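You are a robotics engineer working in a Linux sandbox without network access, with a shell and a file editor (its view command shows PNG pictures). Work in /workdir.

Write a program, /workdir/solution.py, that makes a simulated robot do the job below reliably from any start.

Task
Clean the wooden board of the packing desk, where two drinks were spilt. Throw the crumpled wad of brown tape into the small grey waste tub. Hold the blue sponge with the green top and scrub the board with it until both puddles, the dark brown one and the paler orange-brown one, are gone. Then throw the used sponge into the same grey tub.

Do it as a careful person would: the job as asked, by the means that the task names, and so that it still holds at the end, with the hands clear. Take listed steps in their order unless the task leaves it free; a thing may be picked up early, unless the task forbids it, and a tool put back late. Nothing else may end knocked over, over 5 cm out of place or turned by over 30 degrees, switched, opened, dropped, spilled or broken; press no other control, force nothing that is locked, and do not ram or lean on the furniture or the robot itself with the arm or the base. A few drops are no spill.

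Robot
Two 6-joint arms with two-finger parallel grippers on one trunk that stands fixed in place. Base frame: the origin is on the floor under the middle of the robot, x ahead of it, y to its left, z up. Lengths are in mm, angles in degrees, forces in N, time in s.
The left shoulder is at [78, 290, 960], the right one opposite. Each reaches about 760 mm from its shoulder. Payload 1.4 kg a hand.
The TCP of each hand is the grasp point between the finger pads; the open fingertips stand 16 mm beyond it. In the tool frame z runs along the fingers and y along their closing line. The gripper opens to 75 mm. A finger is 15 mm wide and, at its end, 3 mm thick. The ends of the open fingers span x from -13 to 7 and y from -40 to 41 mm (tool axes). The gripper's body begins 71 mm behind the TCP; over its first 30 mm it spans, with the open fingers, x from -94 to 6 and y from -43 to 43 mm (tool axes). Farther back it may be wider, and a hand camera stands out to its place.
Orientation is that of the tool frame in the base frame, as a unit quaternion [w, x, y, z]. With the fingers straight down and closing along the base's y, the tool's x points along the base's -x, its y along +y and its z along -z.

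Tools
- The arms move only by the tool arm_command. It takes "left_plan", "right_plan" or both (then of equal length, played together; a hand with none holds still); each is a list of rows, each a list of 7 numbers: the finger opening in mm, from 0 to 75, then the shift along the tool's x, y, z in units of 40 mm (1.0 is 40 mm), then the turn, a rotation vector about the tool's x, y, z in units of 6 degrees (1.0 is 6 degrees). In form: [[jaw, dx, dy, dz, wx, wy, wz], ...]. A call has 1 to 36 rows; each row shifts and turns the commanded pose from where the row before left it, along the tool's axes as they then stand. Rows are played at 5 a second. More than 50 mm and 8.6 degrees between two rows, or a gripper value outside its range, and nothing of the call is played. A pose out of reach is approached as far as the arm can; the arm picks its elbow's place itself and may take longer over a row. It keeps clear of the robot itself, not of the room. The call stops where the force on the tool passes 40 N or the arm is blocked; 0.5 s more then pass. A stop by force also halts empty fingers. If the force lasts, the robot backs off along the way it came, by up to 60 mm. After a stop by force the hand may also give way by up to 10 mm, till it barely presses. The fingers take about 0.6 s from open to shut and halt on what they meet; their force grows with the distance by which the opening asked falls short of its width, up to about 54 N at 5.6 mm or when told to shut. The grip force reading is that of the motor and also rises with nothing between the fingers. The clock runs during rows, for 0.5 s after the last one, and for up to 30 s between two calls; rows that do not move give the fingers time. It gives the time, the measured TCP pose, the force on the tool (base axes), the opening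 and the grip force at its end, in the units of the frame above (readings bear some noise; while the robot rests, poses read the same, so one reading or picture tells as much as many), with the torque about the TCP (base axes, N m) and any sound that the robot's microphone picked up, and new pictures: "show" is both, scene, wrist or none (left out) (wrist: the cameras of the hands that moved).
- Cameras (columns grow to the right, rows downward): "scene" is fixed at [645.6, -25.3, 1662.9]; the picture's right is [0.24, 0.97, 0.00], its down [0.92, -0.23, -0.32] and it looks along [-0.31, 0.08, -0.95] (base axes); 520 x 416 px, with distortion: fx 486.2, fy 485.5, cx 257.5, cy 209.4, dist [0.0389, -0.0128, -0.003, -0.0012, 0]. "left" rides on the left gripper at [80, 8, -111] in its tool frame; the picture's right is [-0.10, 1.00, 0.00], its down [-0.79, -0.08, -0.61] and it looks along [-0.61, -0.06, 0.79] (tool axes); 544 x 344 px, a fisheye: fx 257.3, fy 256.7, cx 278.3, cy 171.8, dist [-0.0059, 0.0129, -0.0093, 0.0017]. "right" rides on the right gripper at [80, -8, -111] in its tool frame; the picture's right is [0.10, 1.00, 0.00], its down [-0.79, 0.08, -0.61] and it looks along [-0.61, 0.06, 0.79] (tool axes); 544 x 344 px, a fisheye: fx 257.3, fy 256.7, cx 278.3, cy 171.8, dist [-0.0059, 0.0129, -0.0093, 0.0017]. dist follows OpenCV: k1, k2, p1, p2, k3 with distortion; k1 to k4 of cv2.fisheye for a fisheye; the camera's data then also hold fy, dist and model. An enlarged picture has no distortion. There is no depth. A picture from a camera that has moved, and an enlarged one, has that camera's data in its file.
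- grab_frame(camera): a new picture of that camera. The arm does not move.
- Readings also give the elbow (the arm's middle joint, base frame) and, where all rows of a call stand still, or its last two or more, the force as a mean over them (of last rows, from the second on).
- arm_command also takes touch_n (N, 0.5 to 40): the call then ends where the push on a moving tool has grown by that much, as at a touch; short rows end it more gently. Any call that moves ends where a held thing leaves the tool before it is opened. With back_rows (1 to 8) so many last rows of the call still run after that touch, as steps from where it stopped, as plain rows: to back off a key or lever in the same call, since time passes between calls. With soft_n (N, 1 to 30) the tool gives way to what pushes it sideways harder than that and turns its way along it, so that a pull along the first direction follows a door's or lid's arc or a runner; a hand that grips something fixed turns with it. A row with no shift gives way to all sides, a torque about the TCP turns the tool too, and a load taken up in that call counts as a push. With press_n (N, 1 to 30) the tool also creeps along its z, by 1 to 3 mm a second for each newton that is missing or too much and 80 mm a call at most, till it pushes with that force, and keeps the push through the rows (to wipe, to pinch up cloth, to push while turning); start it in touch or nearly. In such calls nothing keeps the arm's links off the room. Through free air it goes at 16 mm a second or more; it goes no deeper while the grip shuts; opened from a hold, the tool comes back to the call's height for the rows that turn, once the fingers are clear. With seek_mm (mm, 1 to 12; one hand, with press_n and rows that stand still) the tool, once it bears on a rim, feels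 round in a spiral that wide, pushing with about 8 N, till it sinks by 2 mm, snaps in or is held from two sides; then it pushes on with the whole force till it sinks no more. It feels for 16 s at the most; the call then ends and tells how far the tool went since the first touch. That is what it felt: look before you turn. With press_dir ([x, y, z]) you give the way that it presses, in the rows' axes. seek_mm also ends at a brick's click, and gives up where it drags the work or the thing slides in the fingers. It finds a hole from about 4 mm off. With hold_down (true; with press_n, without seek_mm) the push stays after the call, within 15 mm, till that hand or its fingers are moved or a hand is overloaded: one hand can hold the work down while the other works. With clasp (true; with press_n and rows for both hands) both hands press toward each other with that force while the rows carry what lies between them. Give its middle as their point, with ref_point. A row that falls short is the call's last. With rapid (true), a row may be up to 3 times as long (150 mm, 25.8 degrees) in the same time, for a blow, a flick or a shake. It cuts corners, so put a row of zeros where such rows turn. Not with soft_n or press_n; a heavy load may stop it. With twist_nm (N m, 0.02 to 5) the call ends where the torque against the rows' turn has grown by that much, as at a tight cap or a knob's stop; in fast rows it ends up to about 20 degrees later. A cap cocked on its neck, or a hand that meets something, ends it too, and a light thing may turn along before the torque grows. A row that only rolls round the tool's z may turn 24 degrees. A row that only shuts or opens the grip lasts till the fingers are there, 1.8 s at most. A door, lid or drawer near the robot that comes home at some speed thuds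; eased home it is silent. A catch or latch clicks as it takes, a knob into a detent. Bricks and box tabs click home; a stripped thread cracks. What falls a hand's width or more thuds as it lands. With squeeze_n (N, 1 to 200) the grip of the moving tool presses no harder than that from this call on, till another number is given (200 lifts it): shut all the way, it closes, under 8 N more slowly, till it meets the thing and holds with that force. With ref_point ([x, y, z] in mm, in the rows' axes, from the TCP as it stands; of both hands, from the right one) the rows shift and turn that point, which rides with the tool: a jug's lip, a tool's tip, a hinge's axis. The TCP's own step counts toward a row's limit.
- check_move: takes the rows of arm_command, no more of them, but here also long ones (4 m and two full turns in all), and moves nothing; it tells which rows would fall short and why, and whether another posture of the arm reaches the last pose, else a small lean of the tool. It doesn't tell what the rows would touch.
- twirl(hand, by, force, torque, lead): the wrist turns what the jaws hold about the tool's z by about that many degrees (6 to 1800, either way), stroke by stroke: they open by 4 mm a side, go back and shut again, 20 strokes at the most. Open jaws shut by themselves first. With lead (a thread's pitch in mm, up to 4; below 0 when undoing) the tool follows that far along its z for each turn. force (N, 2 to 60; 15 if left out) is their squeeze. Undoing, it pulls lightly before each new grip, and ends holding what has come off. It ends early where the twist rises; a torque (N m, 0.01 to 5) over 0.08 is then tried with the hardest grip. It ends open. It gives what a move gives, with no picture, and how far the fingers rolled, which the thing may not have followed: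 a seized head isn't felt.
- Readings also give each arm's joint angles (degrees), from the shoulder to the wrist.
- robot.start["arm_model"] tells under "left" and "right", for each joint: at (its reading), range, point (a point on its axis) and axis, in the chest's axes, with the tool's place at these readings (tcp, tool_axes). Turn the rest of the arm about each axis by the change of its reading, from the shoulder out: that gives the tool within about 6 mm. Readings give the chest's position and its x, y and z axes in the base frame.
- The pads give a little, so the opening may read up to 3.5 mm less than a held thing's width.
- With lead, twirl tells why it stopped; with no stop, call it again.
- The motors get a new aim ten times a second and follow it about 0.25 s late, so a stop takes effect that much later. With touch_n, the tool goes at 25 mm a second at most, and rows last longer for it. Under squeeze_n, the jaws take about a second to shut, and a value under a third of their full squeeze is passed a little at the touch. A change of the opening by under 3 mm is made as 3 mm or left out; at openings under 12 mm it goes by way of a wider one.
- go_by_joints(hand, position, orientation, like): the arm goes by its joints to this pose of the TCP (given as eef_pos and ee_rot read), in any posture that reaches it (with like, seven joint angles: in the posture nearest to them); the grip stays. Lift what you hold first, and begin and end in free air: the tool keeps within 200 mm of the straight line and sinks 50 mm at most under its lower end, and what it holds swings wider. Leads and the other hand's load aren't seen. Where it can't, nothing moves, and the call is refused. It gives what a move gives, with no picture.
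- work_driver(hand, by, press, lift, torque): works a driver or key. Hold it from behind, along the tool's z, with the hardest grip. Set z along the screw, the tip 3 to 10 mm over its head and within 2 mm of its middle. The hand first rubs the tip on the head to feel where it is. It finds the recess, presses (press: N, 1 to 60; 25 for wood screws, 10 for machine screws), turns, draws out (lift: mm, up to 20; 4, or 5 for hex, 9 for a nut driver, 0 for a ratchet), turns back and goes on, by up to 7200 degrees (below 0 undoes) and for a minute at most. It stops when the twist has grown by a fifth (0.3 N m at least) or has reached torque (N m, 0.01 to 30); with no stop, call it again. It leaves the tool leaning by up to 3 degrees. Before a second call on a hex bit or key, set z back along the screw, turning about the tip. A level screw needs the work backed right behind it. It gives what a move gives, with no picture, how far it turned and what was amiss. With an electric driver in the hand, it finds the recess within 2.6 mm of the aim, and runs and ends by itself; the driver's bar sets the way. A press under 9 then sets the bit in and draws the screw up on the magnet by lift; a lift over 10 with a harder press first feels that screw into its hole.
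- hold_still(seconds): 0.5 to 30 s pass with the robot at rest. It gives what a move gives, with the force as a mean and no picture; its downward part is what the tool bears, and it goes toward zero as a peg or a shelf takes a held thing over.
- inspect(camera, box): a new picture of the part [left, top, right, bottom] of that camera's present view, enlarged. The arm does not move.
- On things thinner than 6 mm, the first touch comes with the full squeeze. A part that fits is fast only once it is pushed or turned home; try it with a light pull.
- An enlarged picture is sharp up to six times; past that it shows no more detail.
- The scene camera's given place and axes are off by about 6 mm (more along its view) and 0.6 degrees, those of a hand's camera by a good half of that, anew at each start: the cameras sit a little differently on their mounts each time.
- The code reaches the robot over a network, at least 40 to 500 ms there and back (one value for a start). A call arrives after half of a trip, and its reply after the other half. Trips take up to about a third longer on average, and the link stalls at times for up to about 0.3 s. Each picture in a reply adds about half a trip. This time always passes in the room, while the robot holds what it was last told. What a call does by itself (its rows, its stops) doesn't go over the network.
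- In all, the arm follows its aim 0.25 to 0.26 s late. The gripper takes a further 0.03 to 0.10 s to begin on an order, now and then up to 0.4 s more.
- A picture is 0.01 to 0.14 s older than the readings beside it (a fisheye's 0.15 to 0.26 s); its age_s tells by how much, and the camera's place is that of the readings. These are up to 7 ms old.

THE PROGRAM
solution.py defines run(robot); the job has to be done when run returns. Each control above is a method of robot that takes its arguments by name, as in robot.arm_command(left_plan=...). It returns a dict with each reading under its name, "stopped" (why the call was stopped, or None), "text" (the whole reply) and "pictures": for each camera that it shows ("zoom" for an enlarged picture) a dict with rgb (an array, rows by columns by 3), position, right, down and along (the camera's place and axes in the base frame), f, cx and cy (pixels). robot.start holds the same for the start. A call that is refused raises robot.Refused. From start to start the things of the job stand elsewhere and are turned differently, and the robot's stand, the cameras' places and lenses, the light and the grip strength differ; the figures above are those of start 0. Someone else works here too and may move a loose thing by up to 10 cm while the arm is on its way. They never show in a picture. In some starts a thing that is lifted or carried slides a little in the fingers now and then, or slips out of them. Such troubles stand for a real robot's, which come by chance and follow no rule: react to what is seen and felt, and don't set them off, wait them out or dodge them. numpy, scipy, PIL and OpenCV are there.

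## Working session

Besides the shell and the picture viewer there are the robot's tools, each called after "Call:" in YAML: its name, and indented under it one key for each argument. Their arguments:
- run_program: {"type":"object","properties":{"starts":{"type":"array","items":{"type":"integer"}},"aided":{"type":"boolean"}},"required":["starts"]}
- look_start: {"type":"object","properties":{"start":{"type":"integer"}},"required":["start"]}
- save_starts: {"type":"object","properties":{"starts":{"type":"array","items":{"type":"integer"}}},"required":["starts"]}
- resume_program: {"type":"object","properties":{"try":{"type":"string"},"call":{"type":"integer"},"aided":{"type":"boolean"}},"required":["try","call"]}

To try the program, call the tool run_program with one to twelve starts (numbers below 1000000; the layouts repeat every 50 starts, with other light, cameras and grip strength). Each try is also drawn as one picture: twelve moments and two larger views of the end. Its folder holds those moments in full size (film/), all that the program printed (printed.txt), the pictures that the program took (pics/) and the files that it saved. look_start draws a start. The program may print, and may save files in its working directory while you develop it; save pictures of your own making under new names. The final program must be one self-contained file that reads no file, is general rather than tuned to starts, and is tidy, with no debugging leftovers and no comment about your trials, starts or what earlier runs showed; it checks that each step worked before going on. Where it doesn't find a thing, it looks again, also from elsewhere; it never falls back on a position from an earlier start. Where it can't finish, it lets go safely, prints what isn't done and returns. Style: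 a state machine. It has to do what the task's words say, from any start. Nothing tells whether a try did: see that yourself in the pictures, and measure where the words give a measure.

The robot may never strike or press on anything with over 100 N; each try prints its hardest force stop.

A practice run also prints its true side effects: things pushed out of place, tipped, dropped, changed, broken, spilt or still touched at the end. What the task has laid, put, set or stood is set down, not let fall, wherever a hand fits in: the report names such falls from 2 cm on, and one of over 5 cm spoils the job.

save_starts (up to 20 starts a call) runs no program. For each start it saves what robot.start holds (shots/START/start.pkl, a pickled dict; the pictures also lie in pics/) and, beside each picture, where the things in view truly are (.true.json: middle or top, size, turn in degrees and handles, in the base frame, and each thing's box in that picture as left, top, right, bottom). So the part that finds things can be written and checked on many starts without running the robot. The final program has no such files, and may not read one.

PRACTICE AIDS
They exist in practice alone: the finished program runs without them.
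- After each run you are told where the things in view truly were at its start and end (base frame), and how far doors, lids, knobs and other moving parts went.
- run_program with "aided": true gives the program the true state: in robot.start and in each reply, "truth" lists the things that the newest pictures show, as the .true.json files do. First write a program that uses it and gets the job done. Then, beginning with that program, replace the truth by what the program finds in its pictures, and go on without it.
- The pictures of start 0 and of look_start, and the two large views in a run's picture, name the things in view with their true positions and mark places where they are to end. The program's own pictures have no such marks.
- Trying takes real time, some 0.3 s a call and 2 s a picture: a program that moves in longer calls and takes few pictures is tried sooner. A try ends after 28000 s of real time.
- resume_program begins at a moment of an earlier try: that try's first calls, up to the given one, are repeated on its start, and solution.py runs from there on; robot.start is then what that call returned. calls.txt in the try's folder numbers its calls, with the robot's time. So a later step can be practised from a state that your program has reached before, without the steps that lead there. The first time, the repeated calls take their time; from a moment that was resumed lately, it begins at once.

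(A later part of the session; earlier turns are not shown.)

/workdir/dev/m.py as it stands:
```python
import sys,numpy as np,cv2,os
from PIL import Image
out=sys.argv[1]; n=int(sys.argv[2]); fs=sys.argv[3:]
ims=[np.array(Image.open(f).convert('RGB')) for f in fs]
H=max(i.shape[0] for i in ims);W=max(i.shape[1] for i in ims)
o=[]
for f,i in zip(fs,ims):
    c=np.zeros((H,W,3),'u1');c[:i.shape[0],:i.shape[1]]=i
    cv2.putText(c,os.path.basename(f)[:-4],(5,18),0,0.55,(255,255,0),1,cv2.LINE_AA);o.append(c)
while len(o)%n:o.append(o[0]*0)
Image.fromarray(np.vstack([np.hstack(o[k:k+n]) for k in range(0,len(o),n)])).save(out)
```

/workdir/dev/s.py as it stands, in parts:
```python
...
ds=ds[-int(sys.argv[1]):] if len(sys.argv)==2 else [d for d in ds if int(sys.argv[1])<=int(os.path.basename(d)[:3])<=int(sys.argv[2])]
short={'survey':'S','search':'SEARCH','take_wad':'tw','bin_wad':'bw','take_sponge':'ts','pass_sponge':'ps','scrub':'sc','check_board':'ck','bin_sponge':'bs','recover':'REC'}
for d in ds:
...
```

View /workdir/view/a.png

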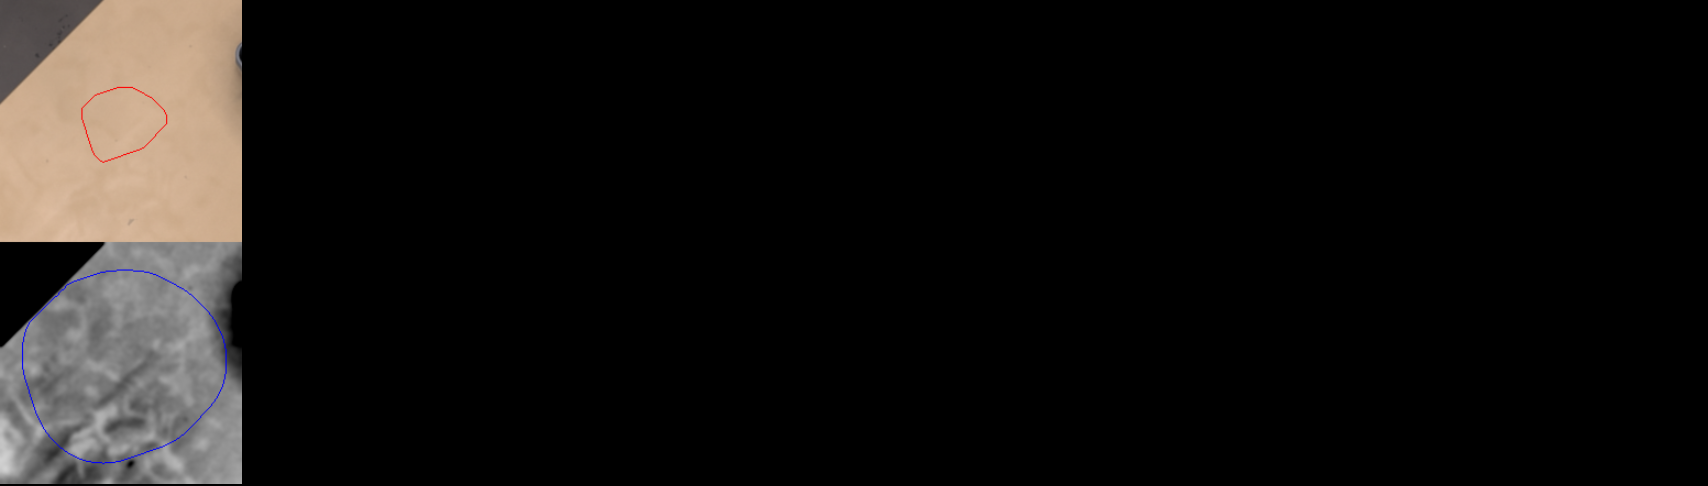

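```bash
cd /workdir && sed -n 19,36p runs/018_start3/log.txt | cut -c1-260; echo; cut -c1-260 runs/018_start24/log.txt | head -60
```

```text
#27 t44 p10 STATE pass_sponge 
#27 t44 p10 stage Pose([422.  153.4 777.5] [-56.2  25.    0. ]) Pose([400.5 179.1 777.5] [54.6 25.   0. ]) |r [ 269.6 -442.4 1000.4] [-30.1  12.1  -0.3] w75.0 F[-3.4  3.4 -2.6]
#29 t50 p11 sponge seen <Box([435.1 155.2] yaw -58 foot 788.0) m0.33 l3.1> |l [406.5 172.6 865.2] [-56.   24.5   0.2] w75.0 F[-3.   0.7 -0.5] T:sponge[436. 158. 766.]
#31 t53 p12 sponge seen <Box([434.1 158.5] yaw -59 foot 786.7) m0.30 l2.3> |l [430.2 161.8 829.6] [-58.2  25.5   1.9] w75.0 F[0.1 1.  1.2] T:sponge[436. 158. 766.]
#33 t56 p12 down Pose([429.7 164.  791.3] [-58.9  25.    1.6]) |l [431.4 163.  791.1] [-58.8  25.4   2.1] w75.0 F[ 0.3 -1.1  3.4] T:sponge[436. 158. 766.]
#35 t63 p13 gripped |l [431.8 161.8 791.1] [-58.7  25.7   2. ] w25.4 F[-1.8 -0.5  2.6] T:sponge[437. 157. 767.]
#37 t69 p13 SETBACK the left hand is empty |l [406.5 189.4 820.8] [54.3 24.7  1.6] w2.2 F[-1.7  0.7 -0.3] T:sponge[405. 214. 786.]
#37 t69 p13 STATE recover 
#41 t76 p13 STATE survey 
#44 t83 p14 survey Box([537.9  71.8] yaw 36 foot 750.0) Box([404.6 196.3] yaw 47 foot 750.0) None <[345.7  83.2] [ 570.6 -106.5]> |l [ 298.   389.6 1029.2] [19.9 18.1  0.1] w74.5 F[-3.1 -1.  -4. ]
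#45 t83 p15 in tub True False |l [ 298.   389.6 1029.2] [19.9 18.1  0.1] w74.5 F[-3.1 -1.  -4. ]
#45 t83 p15 STATE take_sponge 
#47 t89 p16 sponge seen <Box([407.7 212.7] yaw 46 foot 788.3) m0.48 l1.9> |r [372.4 162.1 872.9] [46.1 45.2 -0.2] w75.0 F[-1.9 -5.4 -0.7]
#49 t93 p17 sponge seen <Box([408.4 208.9] yaw 45 foot 786.0) m0.28 l2.3> |r [406.2 208.8 834.5] [46.2 45.7  1.3] w75.0 F[-0.8 -0.1  1.7] T:sponge[417. 204. 766.]
#53 t98 p17 down Pose([405.  203.3 789.7] [45.1 45.   2.2]) |r [405.3 203.4 787.9] [45.3 45.3  2.1] w75.0 F[-1.1  0.3  0.7] T:sponge[417. 204. 766.]
#55 t103 p18 gripped |r [407.9 206.3 790.1] [45.3 46.5  2.4] w30.9 F[-2.7 -2.2  2. ] T:sponge[419. 205. 767.]
#55 t103 p18 STATE scrub 
#59 t108 p20 load located [-16.  -13.4] [ 4.6 11.3 12. ] |r [349.2  77.5 814. ] [103.4  40.9   3.1] w27.9 F[ 2.6  2.1 -2.4] T:sponge[349.  80. 790.]

#0 t0 p0 STATE survey 
#3 t6 p1 survey Box([687.3  21. ] yaw 49 foot 750.0) Box([607.3 132.7] yaw 86 foot 750.0) Box([574.1 -57.3] yaw -53 foot 750.0) <[477.5  60.6] [ 701.3 -126.9]> |r [ 267.3 -438.7  999.1] [-30.3  11.5  -0.2] w75.0 F[-0.9  1.9  0.2]
#3 t6 p1 STATE take_wad 
#5 t13 p2 wad seen Box([562.4 -64.2] yaw -52 foot 750.0) Pose([574.1 -57.3 766.3] [-48.8  45.    0. ]) 56.20 |l [531.1 -12.9 866.6] [-48.7  44.2   0. ] w56.1 F[-6.3  3.2  1. ] T:wad[559. -62. 760.]
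#7 t17 p3 wad seen Box([559.6 -67.7] yaw -52 foot 750.0) |l [565.1 -64.4 814.4] [-49.   45.4   0.2] w56.1 F[0.7 0.8 2.1] T:wad[559. -62. 760.]
   td [560.9 -68.1 770.1] 8.71 7.51 [0.2 0.  1.2]
   td [560.8 -68.1 767.8] 13.21 7.51 [-4.2  4.4  4.2]
#12 t22 p4 wad at touch Box([551.3 -59.6] yaw -52 foot 751.6) |l [560.8 -68.  767.9] [-49.   45.5   0.2] w55.8 F[-4.1  3.2  4.5] T:wad[559. -62. 760.]
#14 t25 p5 wad seen Box([558.2 -66.9] yaw -51 foot 751.6) |l [555.5 -63.9 792.1] [-48.8  43.9  -0.2] w56.1 F[-0.1  0.4 -1.9] T:wad[559. -62. 760.]
   td [562.4 -69.3 794.3] 8.10 9.40 [ 1.1 -0.1  2.2]
   td [562.1 -69.4 784.3] 7.40 9.40 [-4.9  3.4  1.4]
   td [562.  -69.4 774.9] 8.00 9.40 [-2.1  1.4  2.5]
   td [561.7 -69.2 767.9] 10.40 9.40 [-4.6  2.9  3.9]
   td [562.5 -69.9 767.3] 16.80 9.40 [-7.6  6.1  5.6]
#22 t34 p6 wad at touch Box([552.  -60.2] yaw -51 foot 751.2) |l [562.4 -70.1 767.5] [-48.9  45.6   0.2] w55.8 F[-4.4  2.9  5.5] T:wad[559. -62. 760.]
#24 t37 p7 wad seen Box([558.9 -67.5] yaw -50 foot 751.2) |l [557.1 -65.5 792.7] [-48.8  43.9  -0.2] w56.1 F[-0.2  0.  -2.8] T:wad[559. -62. 760.]
   td [562.6 -70.1 793.8] 8.40 9.00 [1.2 0.6 2.8]
   td [562.9 -70.3 785.4] 8.60 9.00 [ 0.  -0.3  1.5]
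   td [562.2 -69.6 776. ] 7.60 9.00 [-3.2  1.5  2.3]
   td [561.9 -69.9 768. ] 9.00 9.00 [-3.4  3.6  4.5]
   td [562.1 -70.1 767.6] 16.60 9.00 [-5.6  4.5  5.3]
#32 t46 p8 wad at touch Box([552.6 -60.7] yaw -51 foot 751.3) |l [562.1 -70.  767.6] [-48.9  45.4   0.1] w55.8 F[-5.9  4.1  5.5] T:wad[559. -62. 760.]
#33 t47 p8 SETBACK the fingers do not get round the wad |l [557.6 -66.1 792.8] [-48.8  43.9  -0.2] w56.1 F[-0.3  0.8 -2.4] T:wad[559. -62. 760.]
#33 t47 p8 STATE recover 
#36 t52 p8 STATE survey 
#39 t58 p9 survey Box([687.3  21.1] yaw 49 foot 750.0) Box([605.2 128.8] yaw 88 foot 750.0) Box([574.2 -57.3] yaw -53 foot 750.0) <[477.5  60.6] [ 701.3 -126.9]> |l [ 297.6  388.2 1028.2] [20.1 18.   0.3] w75.0 F[-1.1 -2.5 -1.1]
#39 t58 p9 STATE take_wad 
#41 t65 p10 wad seen Box([561.7 -63.9] yaw -51 foot 750.0) Pose([574.2 -57.3 766.3] [-48.8  45.    0. ]) 56.17 |l [532.  -12.7 865.8] [-48.6  44.7  -0.1] w56.1 F[-5.2  2.3  0.8] T:wad[559. -62. 760.]
#43 t68 p11 wad seen Box([559.4 -67.9] yaw -52 foot 750.0) |l [563.4 -63.3 814.3] [-49.   45.5   0.1] w56.1 F[0.5 0.7 2.1] T:wad[559. -62. 760.]
   td [560.2 -68.  769.2] 7.41 8.11 [-6.2  4.6  3.3]
   td [560.6 -68.5 767.5] 14.41 8.11 [-6.   4.2  5.2]
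#48 t74 p12 wad at touch Box([552.5 -60.8] yaw -51 foot 751.3) |l [560.7 -68.5 767.6] [-48.9  45.6   0.2] w55.8 F[-4.1  4.3  4.7] T:wad[559. -62. 760.]
#50 t76 p13 wad seen Box([558.6 -67.3] yaw -50 foot 751.3) |l [556.  -64.6 793.5] [-48.9  44.   -0.3] w56.1 F[-0.1  0.6 -1.6] T:wad[559. -62. 760.]
   td [562.2 -68.6 792.8] 8.10 9.90 [-7.1  4.1  1.9]
   td [561.6 -69.5 781.5] 6.60 9.90 [-0.7  0.   2.3]
   td [562.2 -69.6 771.7] 8.10 9.90 [-0.1  0.3  1.4]
   td [562.9 -70.3 767.9] 14.10 9.90 [-3.   1.9  2.5]
   td [562.9 -70.4 767.6] 17.60 9.90 [-5.4  3.7  5.4]
#58 t85 p14 wad at touch Box([552.3 -60.3] yaw -51 foot 751.3) |l [562.9 -70.4 767.6] [-48.9  45.7   0.1] w55.8 F[-4.5  4.3  5.7] T:wad[559. -62. 760.]
#60 t88 p15 wad seen Box([559.  -67.7] yaw -51 foot 751.3) |l [557.6 -66.1 792.9] [-49.   43.9  -0.3] w56.1 F[-0.1  1.2 -2.5] T:wad[559. -62. 760.]
   td [563.  -70.1 794.9] 8.50 5.40 [ 6.3 -3.5  0.6]
   td [562.7 -70.4 789.7] 8.20 5.40 [0.6 1.4 3.5]
   td [562.5 -70.4 784.9] 8.60 5.40 [1.2 0.2 2. ]
   td [561.9 -69.5 777.6] 6.10 5.40 [-1.1  0.7  2.1]
   td [562.7 -70.  771.5] 7.30 5.40 [-1.5  2.2  2.8]
   td [563.2 -70.4 768.2] 10.10 5.40 [-0.5  0.3  1.7]
   td [563.2 -70.5 767.8] 13.00 5.40 [-5.1  4.   5.1]
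#70 t98 p16 wad at touch Box([552.9 -60.6] yaw -51 foot 751.5) |l [563.2 -70.6 767.8] [-48.9  45.7   0.2] w56.1 F[-3.7  3.6  4.2] T:wad[559. -62. 760.]
#71 t100 p16 SETBACK the fingers do not get round the wad |l [557.6 -66.5 792.1] [-48.9  43.9  -0.3] w56.1 F[-0.5  0.9 -3.3] T:wad[559. -62. 760.]
#71 t100 p16 STATE recover 
#74 t105 p16 STATE survey 
#77 t111 p17 survey Box([687.3  21.1] yaw 49 foot 750.0) Box([604.7 128.9] yaw 88 foot 750.0) Box([574.1 -57.3] yaw -53 foot 750.0) <[477.5  60.6] [ 701.3 -126.9]> |l [ 298.5  389.4 1028.8] [20.1 17.8  0.3] w75.0 F[ 1.7 -0.4  1.5]
#77 t111 p17 STATE take_wad 
#79 t118 p18 wad seen Box([561.6 -63.9] yaw -51 foot 750.0) Pose([574.1 -57.3 766.3] [-48.8  45.    0. ]) 56.18 |l [531.5 -12.5 865.5] [-48.6  44.6   0.1] w56.1 F[-5.3  2.2  0.1] T:wad[559. -62. 760.]
#81 t122 p19 wad seen Box([559. -68.] yaw -51 foot 750.0) |l [563.3 -64.2 814.5] [-48.8  45.6   0.3] w56.1 F[0.4 0.6 0.9] T:wad[559. -62. 760.]
   td [559.4 -68.4 769. ] 7.01 8.11 [-2.2  2.5  2.8]
   td [560.8 -69.5 767.3] 14.41 8.11 [-6.7  5.6  5. ]
#87 t128 p20 wad at touch Box([551.9 -60.8] yaw -52 foot 751.2) |l [560.9 -69.5 767.5] [-49.   46.1   0.3] w56.1 F[-3.8  2.9  3.6] T:wad[559. -62. 760.]
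#89 t131 p21 wad seen Box([559.2 -67.9] yaw -50 foot 751.2) |l [555.1 -65.  792.9] [-48.9  44.1  -0.2] w56.1 F[-0.4 -0.2 -2.7] T:wad[559. -62. 760.]
   td [562.1 -70.6 790.4] 7.90 11.10 [ 2.7 -0.5  2.7]
```

```bash
cd /workdir && for d in runs/016_start4 runs/018_*; do echo $d; grep -h "wad at touch" $d/log.txt | sed -E 's/.*foot ([0-9.]+)\) \|(.) \[([^]]*)\] \[([^]]*)\].*/\2 foot \1 tilt \4/' | awk '{printf "%s %s t%s; ", $1,$3,$6} END{print ""}' | cut -c1-200;  grep -h -e "sponge seen" -e "p[0-9]* down" -e " put " $d/log.txt | sed -E 's/.*sponge seen.*foot ([0-9.]+)\).*\|(.) .*/\2:\1/; s/.* down Pose.*\|(.) \[ *[-0-9.]+ +[-0-9.]+ +([0-9.]+) *\].*/G\2/; s/.* down \[.*Pose\(\[ *[-0-9.]+ +[-0-9.]+ +([0-9.]+) *\].*\|(.) \[ *[-0-9.]+ +[-0-9.]+ +([0-9.]+) *\].*/S\3/; s/.* put .*\|(.) \[ *[-0-9.]+ +[-0-9.]+ +([0-9.]+) *\].*/P\2/' | head -24 | tr '\n' ' '; echo; done
```

```text
runs/016_start4
r 744.4 t25.5; 
l:780.2 l:778.6 G783.4 P787.1 r:765.3 r:766.6 G768. S765.4 S770.7 
runs/018_start0
r 733.3 t25.4; r 745.5 t25.5; r 733.6 t25.1; r 733.3 t25.3; r 730.6 t25.2; 
l:790.9 l:787.8 G791.4 P789.8 r:766.1 r:769.9 G773.6 S770.2 S771.4 S770.8 
runs/018_start1
r 755.3 t25.5; r 755.1 t25.5; r 755.6 t25.4; r 755.5 t25.5; r 755.4 t25.4; r 755.4 t25.6; r 755.2 t25.4; r 755.2 t25.5; r 755.4 t25.4; r 755.4 t25.3; r 755.0 t25.2; r 755.3 t25.2; r 755.3 t25.4; r 755
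r:791.8 r:789.5 G791.8 S782.3 S785.1 
runs/018_start2
r 749.7 t25.4; 
l:781.6 l:779.6 G784.1 P786.4 l:782.0 l:780.0 G791.8 l:782.9 l:779.4 G799.6 l:782.7 l:779.4 G782.9 P780.5 r:771.6 r:772.1 G775.9 S768.9 S771.5 
runs/018_start21
#13 p4 ttouch; #29 p8 ttouch; r 749.5 t25.8; 
r:775.4 r:773.6 G777.9 S774.9 S773.5 S774.3 
runs/018_start24
l 751.6 t45.5; l 751.2 t45.6; l 751.3 t45.4; l 751.3 t45.6; l 751.3 t45.7; l 751.5 t45.7; l 751.2 t46.1; l 751.4 t45.7; l 751.3 t45.3; l 751.2 t45.4; l 751.2 t45.6; l 751.4 t45.5; l 751.4 t45.5; l 751
l:778.5 l:777.8 G789.8 r:786.2 r:784.7 G787.2 S782.8 S786.3 
runs/018_start3
r 753.1 t25.3; 
l:788.0 l:786.7 G791.1 r:788.3 r:786.0 G787.9 S780.9 S784.1 S784.3 S786.2 S785.8 S784.5 
runs/018_start5
r 750.2 t25.5; 
l:777.3 l:776.6 G780.9 P783.1 l:779.1 l:776.4 G804.2 l:779.2 l:777.5 G802.9 l:779.2 l:775.8 G802. l:778.7 l:775.7 G802.8 l:779.3 l:775.7 G802.6 
runs/018_start6
r 749.6 t25.5; 
P767.4 
```

```bash
cd /workdir && cut -c1-240 runs/018_start0/log.txt | head -34; ls runs/018_start0/pics | grep png | head -16 | tr '\n' ' '; cd runs/018_start0/pics;  python3 ../../../dev/m.py /workdir/view/a.png 3 004_scene.png $(ls *_right.png | head -4 | tail -3) $(ls *_right.png | head -7 | tail -2)
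```

```text
#0 t0 p0 STATE survey 
#3 t6 p1 survey Box([531.2  -7.9] yaw 40 foot 750.0) Box([392.  214.7] yaw -17 foot 750.0) Box([443.5 -67.2] yaw -42 foot 750.0) <[380.9  64.9] [ 602.1 -123.5]> |r [ 264.7 -440.   997.9] [-30.2  11.5  -0.2] w75.0 F[-2.8  2.9 -2.9]
#3 t6 p1 STATE take_wad 
#5 t12 p2 wad seen Box([448.2 -83.1] yaw -36 foot 750.0) Pose([443.5 -67.2 771. ] [-45.8  25.   10. ]) 44.12 |r [423.2 -48.2 867.1] [-45.4  24.6   9.9] w44.0 F[-4.2 -3.4  0.4] T:wad[454. -75. 760.]
#7 t15 p3 wad seen Box([446.6 -81. ] yaw -35 foot 750.0) |r [450.5 -81.4 817.7] [-46.   25.3  10.5] w44.0 F[0.4 0.  1.3] T:wad[454. -75. 760.]
   td [447.8 -81.1 774.9] 6.03 6.03 [0.  0.  1.1]
   td [447.9 -80.8 766.7] 5.83 6.03 [0.1 0.4 2.2]
   td [448.  -80.5 758.7] 6.03 6.03 [-2.1 -0.9  2.2]
   td [447.8 -79.8 754.3] 9.63 6.03 [-4.7 -2.9  5.6]
   td [448.  -80.1 754.2] 13.93 6.03 [-3.2 -1.   6.7]
#15 t22 p4 wad at touch Box([462.2 -85.6] yaw -37 foot 733.3) |r [448.1 -80.3 754.3] [-45.8  25.4  10.5] w43.9 F[-2.9 -1.8  6.6] T:wad[454. -75. 760.]
#17 t25 p5 wad seen Box([460.8 -86.4] yaw -34 foot 733.3) |r [441.8 -85.2 786. ] [-45.9  25.1   9. ] w44.0 F[ 0.2  0.1 -2. ] T:wad[455. -75. 760.]
   td [461.4 -86.2 766.5] 9.80 6.80 [-1.3  0.1  4.8]
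   td [461.4 -86.1 766.4] 14.70 6.80 [-2.7 -1.1  6.3]
#24 t31 p6 wad at touch Box([448.3 -77. ] yaw -35 foot 745.5) |r [461.4 -86.1 766.5] [-45.8  25.5  10.5] w44.0 F[-3.5 -0.7  7.3] T:wad[455. -75. 760.]
#26 t34 p7 wad seen Box([449.6 -81.5] yaw -35 foot 745.5) |r [455.9 -90.1 798.4] [-45.9  25.1   9.1] w44.0 F[-0.3  1.1 -1. ] T:wad[455. -75. 760.]
   td [453.2 -80.5 782.5] 5.80 6.40 [-3.5 -2.   3.1]
   td [454.  -79.7 774.3] 6.20 6.40 [-1.4 -0.4  2.5]
   td [454.3 -79.3 766.5] 6.60 6.40 [ 0.5 -0.3  2.2]
   td [453.6 -79.7 757.1] 5.00 6.40 [1.4 1.1 1.7]
   td [454.6 -79.2 754.5] 11.80 6.40 [-0.8 -1.3  6.3]
#34 t42 p8 wad at touch Box([461.5 -84.9] yaw -31 foot 733.6) |r [454.6 -79.2 754.6] [-45.6  25.1  10.5] w43.9 F[-0.6 -1.3  5.8] T:wad[455. -75. 760.]
#36 t49 p8 gripped |r [453.  -80.7 755.8] [-45.7  25.2  10.1] w38.8 F[3.2 1.8 0.1] T:wad[455. -75. 760.]
#36 t49 p8 STATE bin_wad 
#36 t49 p8 drop Pose([542.8 -26.7 828.1] [29.3 55.   0. ]) |r [453.  -80.7 755.8] [-45.7  25.2  10.1] w38.8 F[3.2 1.8 0.1] T:wad[455. -75. 760.]
#37 t52 p8 SETBACK the right hand is empty |r [450.  -81.9 851.7] [-45.5  24.9   9.1] w0.0 F[-4.  -3.8 -1.4] T:wad[453. -76. 760.]
#37 t52 p8 STATE recover 
#41 t57 p8 STATE survey 
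#43 t60 p9 survey Box([531.1  -8. ] yaw 40 foot 750.0) Box([392.  215.2] yaw -17 foot 750.0) Box([441.5 -67.2] yaw -43 foot 750.0) <[380.9  64.9] [ 602.1 -123.5]> |r [ 268.5 -439.7 1000.5] [-30.2  12.3  -0.1] w74.8 F[-3.4  1.7 -4.3]
#44 t60 p10 in tub False False |r [ 268.5 -439.7 1000.5] [-30.2  12.3  -0.1] w74.8 F[-3.4  1.7 -4.3]
#44 t60 p10 STATE take_wad 
#46 t66 p11 wad seen Box([456.8 -92.1] yaw -37 foot 733.6) Pose([441.5 -67.2 771. ] [-45.6  25.   10. ]) 44.08 |r [436.5 -65.5 849.7] [-45.4  24.6  10.2] w43.9 F[-3.8 -3.8  0.1] T:wad[453. -76. 760.]
#48 t69 p12 wad seen Box([456.1 -90.1] yaw -37 foot 733.6) |r [459.5 -90.8 800.7] [-45.9  25.4  10.4] w43.9 F[0.7 1.1 1.8] T:wad[453. -76. 760.]
   td [456.7 -90.3 757.8] 5.91 6.01 [1.2 0.4 3.3]
000_left.png 000_right.png 000_scene.png 004_scene.png 006_right.png 009_right.png 018_right.png 021_right.png 029_right.png 032_right.png 041_right.png 053_scene.png 054_zoom.png 056_right.png 059_right.png 066_right.png 
```

View /workdir/view/a.png

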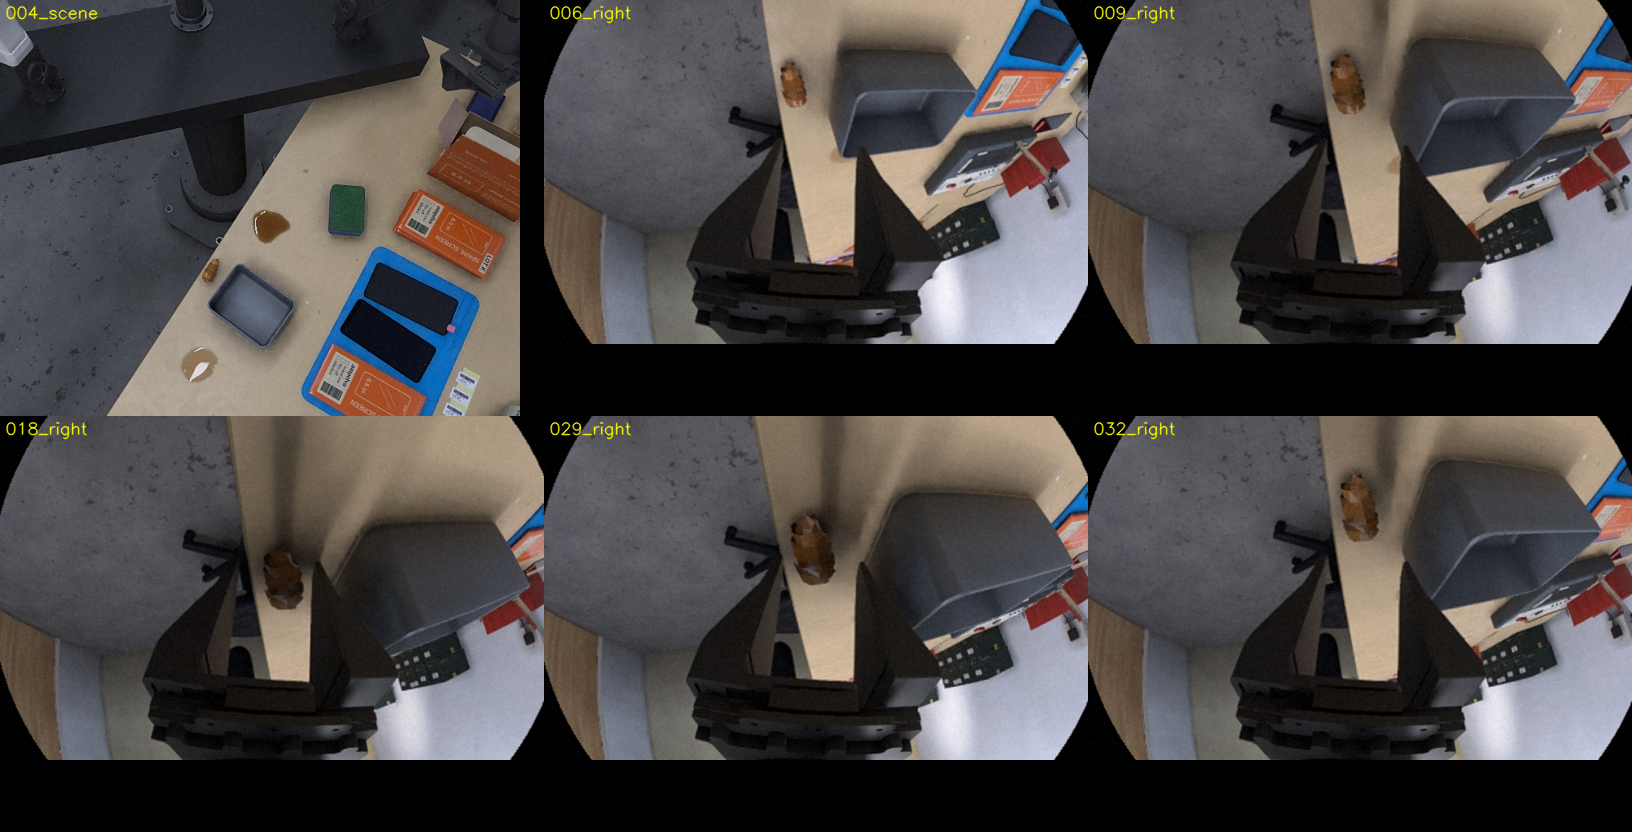

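```bash
cd /workdir && cut -c1-240 runs/018_start21/log.txt | head -24; cd runs/018_start21/pics; ls *_right.png | head -12 | tr '\n' ' ';  python3 ../../../dev/m.py /workdir/view/a.png 3 004_scene.png $(ls *_right.png | head -4 | tail -3) $(ls *_right.png | head -7 | tail -2)
```

```text
#0 t0 p0 STATE survey 
#3 t7 p1 survey Box([468.2  52.3] yaw 45 foot 750.0) Box([349.4 186.3] yaw 31 foot 750.0) Box([411.3 112.3] yaw 37 foot 750.0) <[304.   70.3] [ 528.1 -120.4]> |r [ 267.6 -438.7  999. ] [-30.1  11.8  -0.2] w74.9 F[-3.5  4.3 -3.6]
#3 t7 p1 STATE take_wad 
#5 t14 p2 wad seen Box([421.8  93.9] yaw 32 foot 750.0) Pose([411.3 112.3 769.8] [ 35.6  45.  -10. ]) 44.02 |r [365.5  75.5 867.5] [34.8 45.  -9.9] w44.1 F[-0.6 -3.2  1.3]
#7 t18 p3 wad seen Box([423.2  90.2] yaw 33 foot 750.0) |r [422.4  96.3 817.5] [35.1 45.8 -9.7] w44.1 F[0.3 0.7 0.4] T:wad[428.  96. 760.]
   td [423.8  91.3 773.8] 6.98 8.68 [-0.3 -0.1  1.6]
   td [424.6  92.6 767.9] 10.78 8.68 [-1.6 -1.   3.8]
   td [425.4  93.4 767.6] 16.38 8.68 [-2.7 -2.3  5.2]
#13 t25 p4 wad at touch None |r [425.4  93.4 767.7] [35.1 46.4 -9.5] w44.1 F[-3.6 -2.9  5.5] T:wad[428.  96. 760.]
#13 t25 p4 SETBACK the wad is not between the fingers |r [425.4  93.4 767.7] [35.1 46.4 -9.5] w44.1 F[-3.6 -2.9  5.5] T:wad[428.  96. 760.]
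#13 t25 p4 STATE recover 
#16 t31 p4 STATE survey 
#19 t38 p5 survey Box([484.   35.7] yaw 50 foot 750.0) Box([349.5 186.3] yaw 32 foot 750.0) Box([411.7 111.6] yaw 38 foot 750.0) <[304.   70.3] [ 528.1 -120.4]> |r [ 268.  -439.8  999.9] [-30.2  12.3  -0.2] w74.9 F[-2.1  3.3 -3.1]
#19 t38 p5 STATE take_wad 
#21 t44 p6 wad seen Box([423.   94.6] yaw 34 foot 750.0) Pose([411.7 111.6 767.1] [42.5 35.   0. ]) 56.22 |r [381.6  79.2 867.8] [41.7 34.9 -0.2] w55.9 F[-2.5 -4.   0.5] T:wad[428.  96. 760.]
#23 t48 p7 wad seen Box([424.9  91.4] yaw 35 foot 750.0) |r [424.2  96.9 815.9] [42.2 35.7 -0.2] w55.9 F[1.3 0.  0.9] T:wad[428.  96. 760.]
   td [425.6  92.9 770.2] 7.94 8.64 [0.6 0.9 1.4]
   td [426.6  93.2 766.4] 12.84 8.64 [-1.4  0.2  5.4]
   td [426.6  93.2 766.1] 16.34 8.64 [-1.1 -2.6  7.1]
#29 t55 p8 wad at touch None |r [426.6  93.2 766.2] [42.2 35.7 -0. ] w55.9 F[-2.6 -1.5  6.6] T:wad[428.  96. 760.]
#29 t55 p8 SETBACK the wad is not between the fingers |r [426.6  93.2 766.2] [42.2 35.7 -0. ] w55.9 F[-2.6 -1.5  6.6] T:wad[428.  96. 760.]
#29 t55 p8 STATE recover 
#32 t61 p8 STATE survey 
#35 t67 p9 survey Box([485.7  34.4] yaw 51 foot 750.0) Box([349.4 186.3] yaw 32 foot 750.0) Box([411.9 111.7] yaw 38 foot 750.0) <[304.   70.3] [ 528.1 -120.4]> |r [ 267.9 -440.   999.4] [-30.1  12.1  -0.3] w74.9 F[-1.6  2.5 -3.2]
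000_right.png 007_right.png 009_right.png 016_right.png 028_right.png 030_right.png 037_right.png 049_right.png 051_right.png 058_right.png 082_right.png 085_right.png 
```

View /workdir/view/a.png

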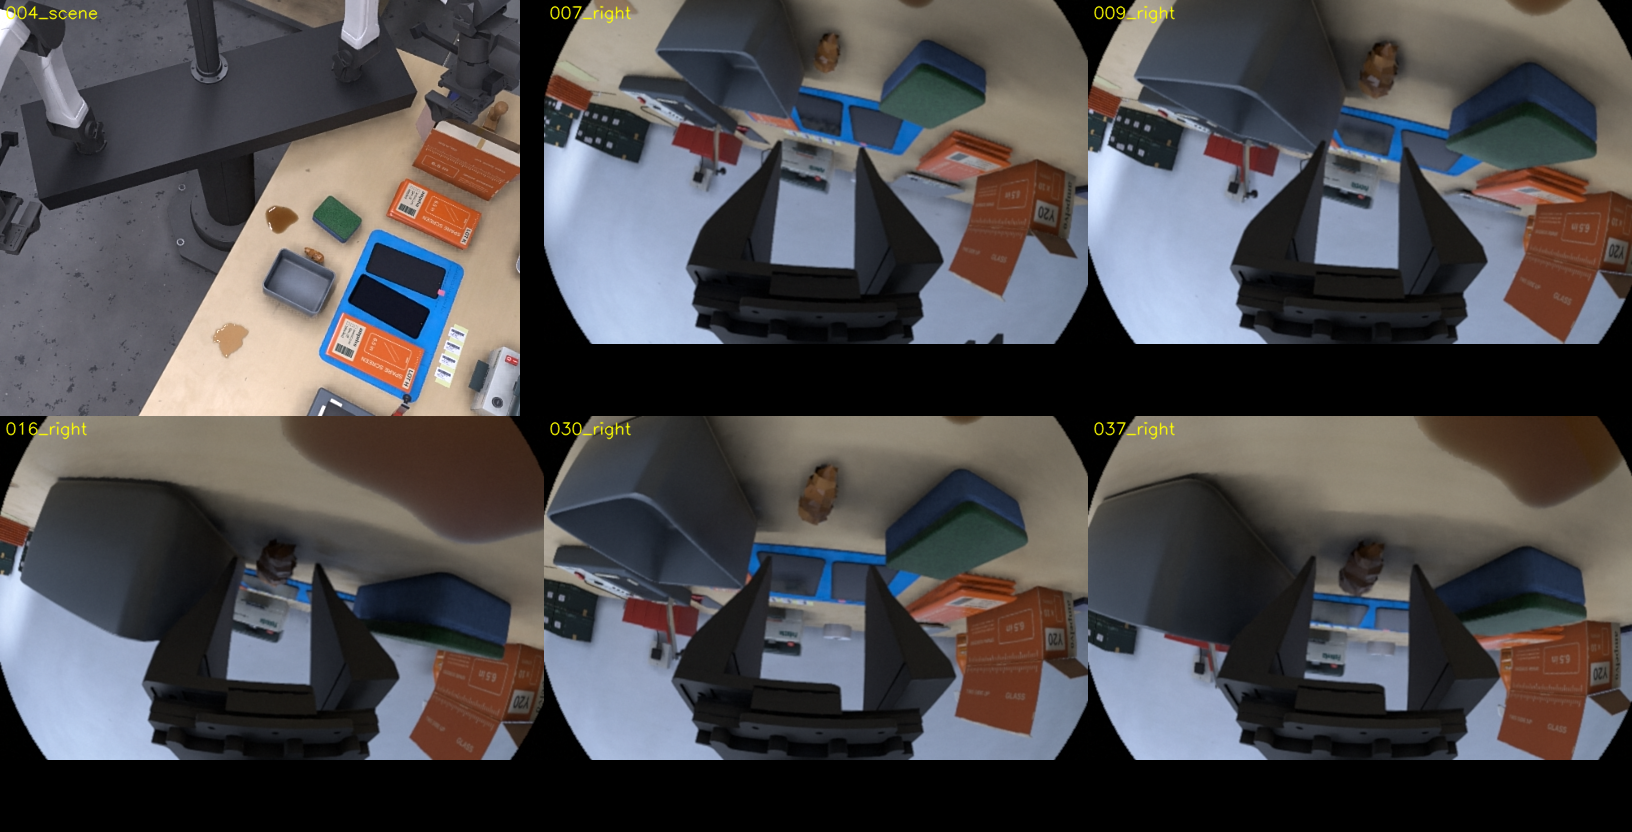

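```bash
cd /workdir && for d in runs/016_start4 runs/018_*; do echo -n "$d: "; grep -h -e "load located" -e STATE $d/log.txt | sed -E 's/.*STATE (bin_wad|scrub|bin_sponge).*/\1/; /STATE/d; s/.*load located (None|\[[^]]*\]).*\|(.) \[[^]]*\] \[ *([-0-9]+)[.0-9]* .*/\1h\3/' | tr -s ' ' | tr '\n' ' ' | sed 's/bin_wad/BW/g; s/scrub/SC/g; s/bin_sponge/BS/g' | cut -c1-420; echo; done; grep -h -A0 release runs/018_*/log.txt | grep sponge | sed -E 's/.*\|(.*) w.*T:sponge(.*)/\1 \2/'
```

```text
runs/016_start4: BW [-0.2 -0.9]h29 SC [-6.3 -1.3]h40 [-1.7 0.7]h40 SC [1.6 5.2]h43 [-0.4 2.2]h43 BS [1.1 9.1]h-45 [-2.2 4. ]h-45 [ 0.5 -1. ]h-45 

runs/018_start0: BW BW BW [ 6.5 10.4]h28 [-1. 2.8]h28 [ 0.1 -0.6]h29 SC [-0.6 -7.5]h95 [-11. 2.8]h30 [10.2 -3.2]h96 [-10.6 3.4]h30 SC [-1.2 9.3]h1 [-0.1 3.1]h-13 SC [ 1.3 -8.2]h20 [0.3 0.5]h19 BS [ 2.4 -5.3]h39 [-0.3 0. ]h39 

runs/018_start1: BW [12.3 2.3]h30 [0.4 0.1]h30 SC [-11. 0.4]h32 [-1.5 0.9]h33 SC [ 11.9 -18.5]h65 Noneh-36 BS [-4.2 24.6]h-38 [14.5 13. ]h-38 [-10.5 -3.3]h-38 

runs/018_start2: BW [-13.8 11.2]h34 [ 1.1 -1.7]h34 SC [-5.6 -4.3]h37 [-0.5 0.5]h37 SC [ 5.2 19.5]h-29 [ -6.1 -16.7]h36 [ 4.4 19.5]h-29 [ -4.8 -20. ]h37 BS [-0.3 -1.7]h35 

runs/018_start21: BW [8.9 7.6]h35 [-0.5 0.5]h35 [-0.1 -0.1]h35 SC [-20.1 -8. ]h102 [-1.2 1.2]h103 SC [11.3 10.6]h-31 [-0.7 2. ]h-30 SC [ 5.6 -11.4]h66 [ 0.2 -0.4]h64 BS [-2.9 -0. ]h49 

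runs/018_start24: BW [11.1 -4.8]h-25 [-0.6 -0.2]h-25 SC [-4.6 -6.2]h41 [-0.1 -0.2]h41 SC [ 3.5 -5.4]h44 [-0.9 -0. ]h43 BS [-3. 0.2]h46 

runs/018_start3: BW [ 7. -9.5]h38 [-0.8 0. ]h38 SC [-16. -13.4]h103 [-0.5 1.3]h103 SC [10.7 5. ]h21 [-0.8 -0.4]h21 SC [-3.7 7.4]h21 [-0. -0.8]h22 SC [ 3.1 -6. ]h16 [0.4 0. ]h16 SC [-0.5 -0.8]h16 SC [ 8.4 -9.7]h65 [-1.2 -0.5]h64 BS [-7.8 6.2]h37 [-1.9 3. ]h37 [ 0.2 -0.3]h37 

runs/018_start5: BW [ 3.6 -7.2]h29 [-0.4 -0.1]h29 

runs/018_start6: BW BW BW BW BW BW BW BW 

r [537.  -29.6 853.2] [39.8 46.1  0.1] [539. -17. 845.] T:tub[541. -17. 780.]
r [537.9 -13.4 869.3] [-38.6  45.7  -0.2] [545. -36. 846.] T:tub[552. -21. 780.]
r [537.4  45.8 854.5] [35.8 46.6 -0.1] [542.  54. 844.] T:tub[546.  55. 780.]
r [496.6  10.  860.4] [49.9 45.8 -0. ] [500.  18. 846.] T:tub[502.  21. 780.]
r [662.4   1.8 871.2] [46.3 54.5 -0.1] [674.  12. 848.] T:tub[673.  13. 780.]
r [529.7  74.  864.2] [37.4 46.1  0.2] [544.  75. 837.] T:tub[547.  78. 780.]
```

```bash
cd /workdir && grep -n "STATE bin_sponge" -B3 -A14 runs/018_start1/log.txt | cut -c1-260; grep -n '!!' -B2 -A1 runs/018_start3/log.txt | cut -c1-260 | tail -8
```

```text
163-#262 t362 p65 STATE check_board 
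164-#263 t362 p66 residue [353.4  21.2] 0  |r [ 558.3 -167.   808.4] [-37.2  40.7  -3.1] w26.6 F[ 0.8  0.  -2.6] T:sponge[ 566. -181.  785.]
165-#266 t368 p67 residue [ 575.3 -163.4] 0  |r [418.7 154.5 882.7] [51.5 46.3  0.2] w26.6 F[-5.8 -9.   0. ] T:sponge[432. 153. 852.]
166:#266 t368 p67 STATE bin_sponge 
167-#266 t368 p67 drop Pose([539.2 -30.6 865. ] [-40.8  46.2   0. ]) |r [418.7 154.5 882.7] [51.5 46.3  0.2] w26.6 F[-5.8 -9.   0. ] T:sponge[432. 153. 852.]
168-  !! 267 right hand out of reach, approached as far as the arm can: row 16 (row 16: the arm can't take that pose from this posture; short by 6.0 mm and 3.0 degrees)
169-#270 t373 p69 load located [-4.2 24.6] [ -0.9 -16.   15.5] |r [536.5 -31.7 843.3] [-38.5  45.5  -1.9] w26.6 F[ 9.9 10.9 -0.1] T:wad[548. -18. 764.] T:sponge[548. -45. 822.] T:tub[552. -21. 780.]
170-  !! 271 right hand out of reach, approached as far as the arm can: row 3 (row 3: the arm can't take that pose from this posture; short by 10.0 mm and 0.0 degrees)
171-#273 t374 p71 load located [14.5 13. ] [-5.1  8.6 15.5] |r [540.  -12.1 875.8] [-38.6  46.    0.9] w26.6 F[-6.2 -5.8  0.8] T:wad[548. -18. 764.] T:sponge[538. -41. 835.] T:tub[552. -21. 780.]
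172-  !! 274 right hand out of reach, approached as far as the arm can: row 1 (row 1: the arm can't take that pose from this posture; short by 12.0 mm and 0.0 degrees)
173-#276 t376 p73 load located [-10.5  -3.3] [ 9.5 21.6 15.5] |r [537.9 -13.4 869.3] [-38.6  45.7  -0.2] w26.6 F[-3.8 -3.9  0.7] T:wad[548. -18. 764.] T:sponge[545. -36. 846.] T:tub[552. -21. 780.]
174-#276 t376 p73 release Pose([539.1   3.7 865. ] [-40.8  46.2   0. ]) |r [537.9 -13.4 869.3] [-38.6  45.7  -0.2] w26.6 F[-3.8 -3.9  0.7] T:wad[548. -18. 764.] T:sponge[545. -36. 846.] T:tub[552. -21. 780.]
175-#277 t377 p73 STATE survey 
176-#280 t381 p74 survey Box([544.  -14.2] yaw -39 foot 750.0) Box([554.2 -17.3] yaw -46 foot 750.0) None <[353.4  21.2] [ 575.3 -163.4]> |r [ 281.  -457.6 1003.4] [-28.1  12.6  -0.4] w74.9 F[-2.3  2.  -1. ]
177-#281 t381 p75 in tub True True |r [ 281.  -457.6 1003.4] [-28.1  12.6  -0.4] w74.9 F[-2.3  2.  -1. ]
178-#282 t381 p76 end 0 |r [ 281.  -457.6 1003.4] [-28.1  12.6  -0.4] w74.9 F[-2.3  2.  -1. ] T:wad[552.   7. 764.] T:sponge[559. -15. 782.] T:tub[552. -21. 780.]
179-#283 t381 p77 end 0 |r [ 281.  -457.6 1003.4] [-28.1  12.6  -0.4] w74.9 F[-2.3  2.  -1. ] T:wad[552.   7. 764.] T:sponge[559. -15. 782.] T:tub[552. -21. 780.]
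110-#195 t463 p52 STATE check_board 
111-#196 t463 p53 residue [345.7  83.2] 0  |r [ 627.7 -160.6  811.2] [65.  41.3  3.7] w26.7 F[ 0.2 -0.3 -3.1] T:sponge[ 631. -149.  787.]
112:  !! 197 right hand out of reach, approached as far as the arm can: row 5 (row 5: the arm can't take that pose from this posture; short by 9.0 mm and 0.0 degrees)
113-#199 t470 p54 residue [ 570.6 -106.5] 44 [ 634.9 -134.5] |r [405.2 206.1 875.8] [55.8 46.8  0.2] w26.7 F[-3.2 -6.   0. ] T:sponge[419. 210. 847.]
```

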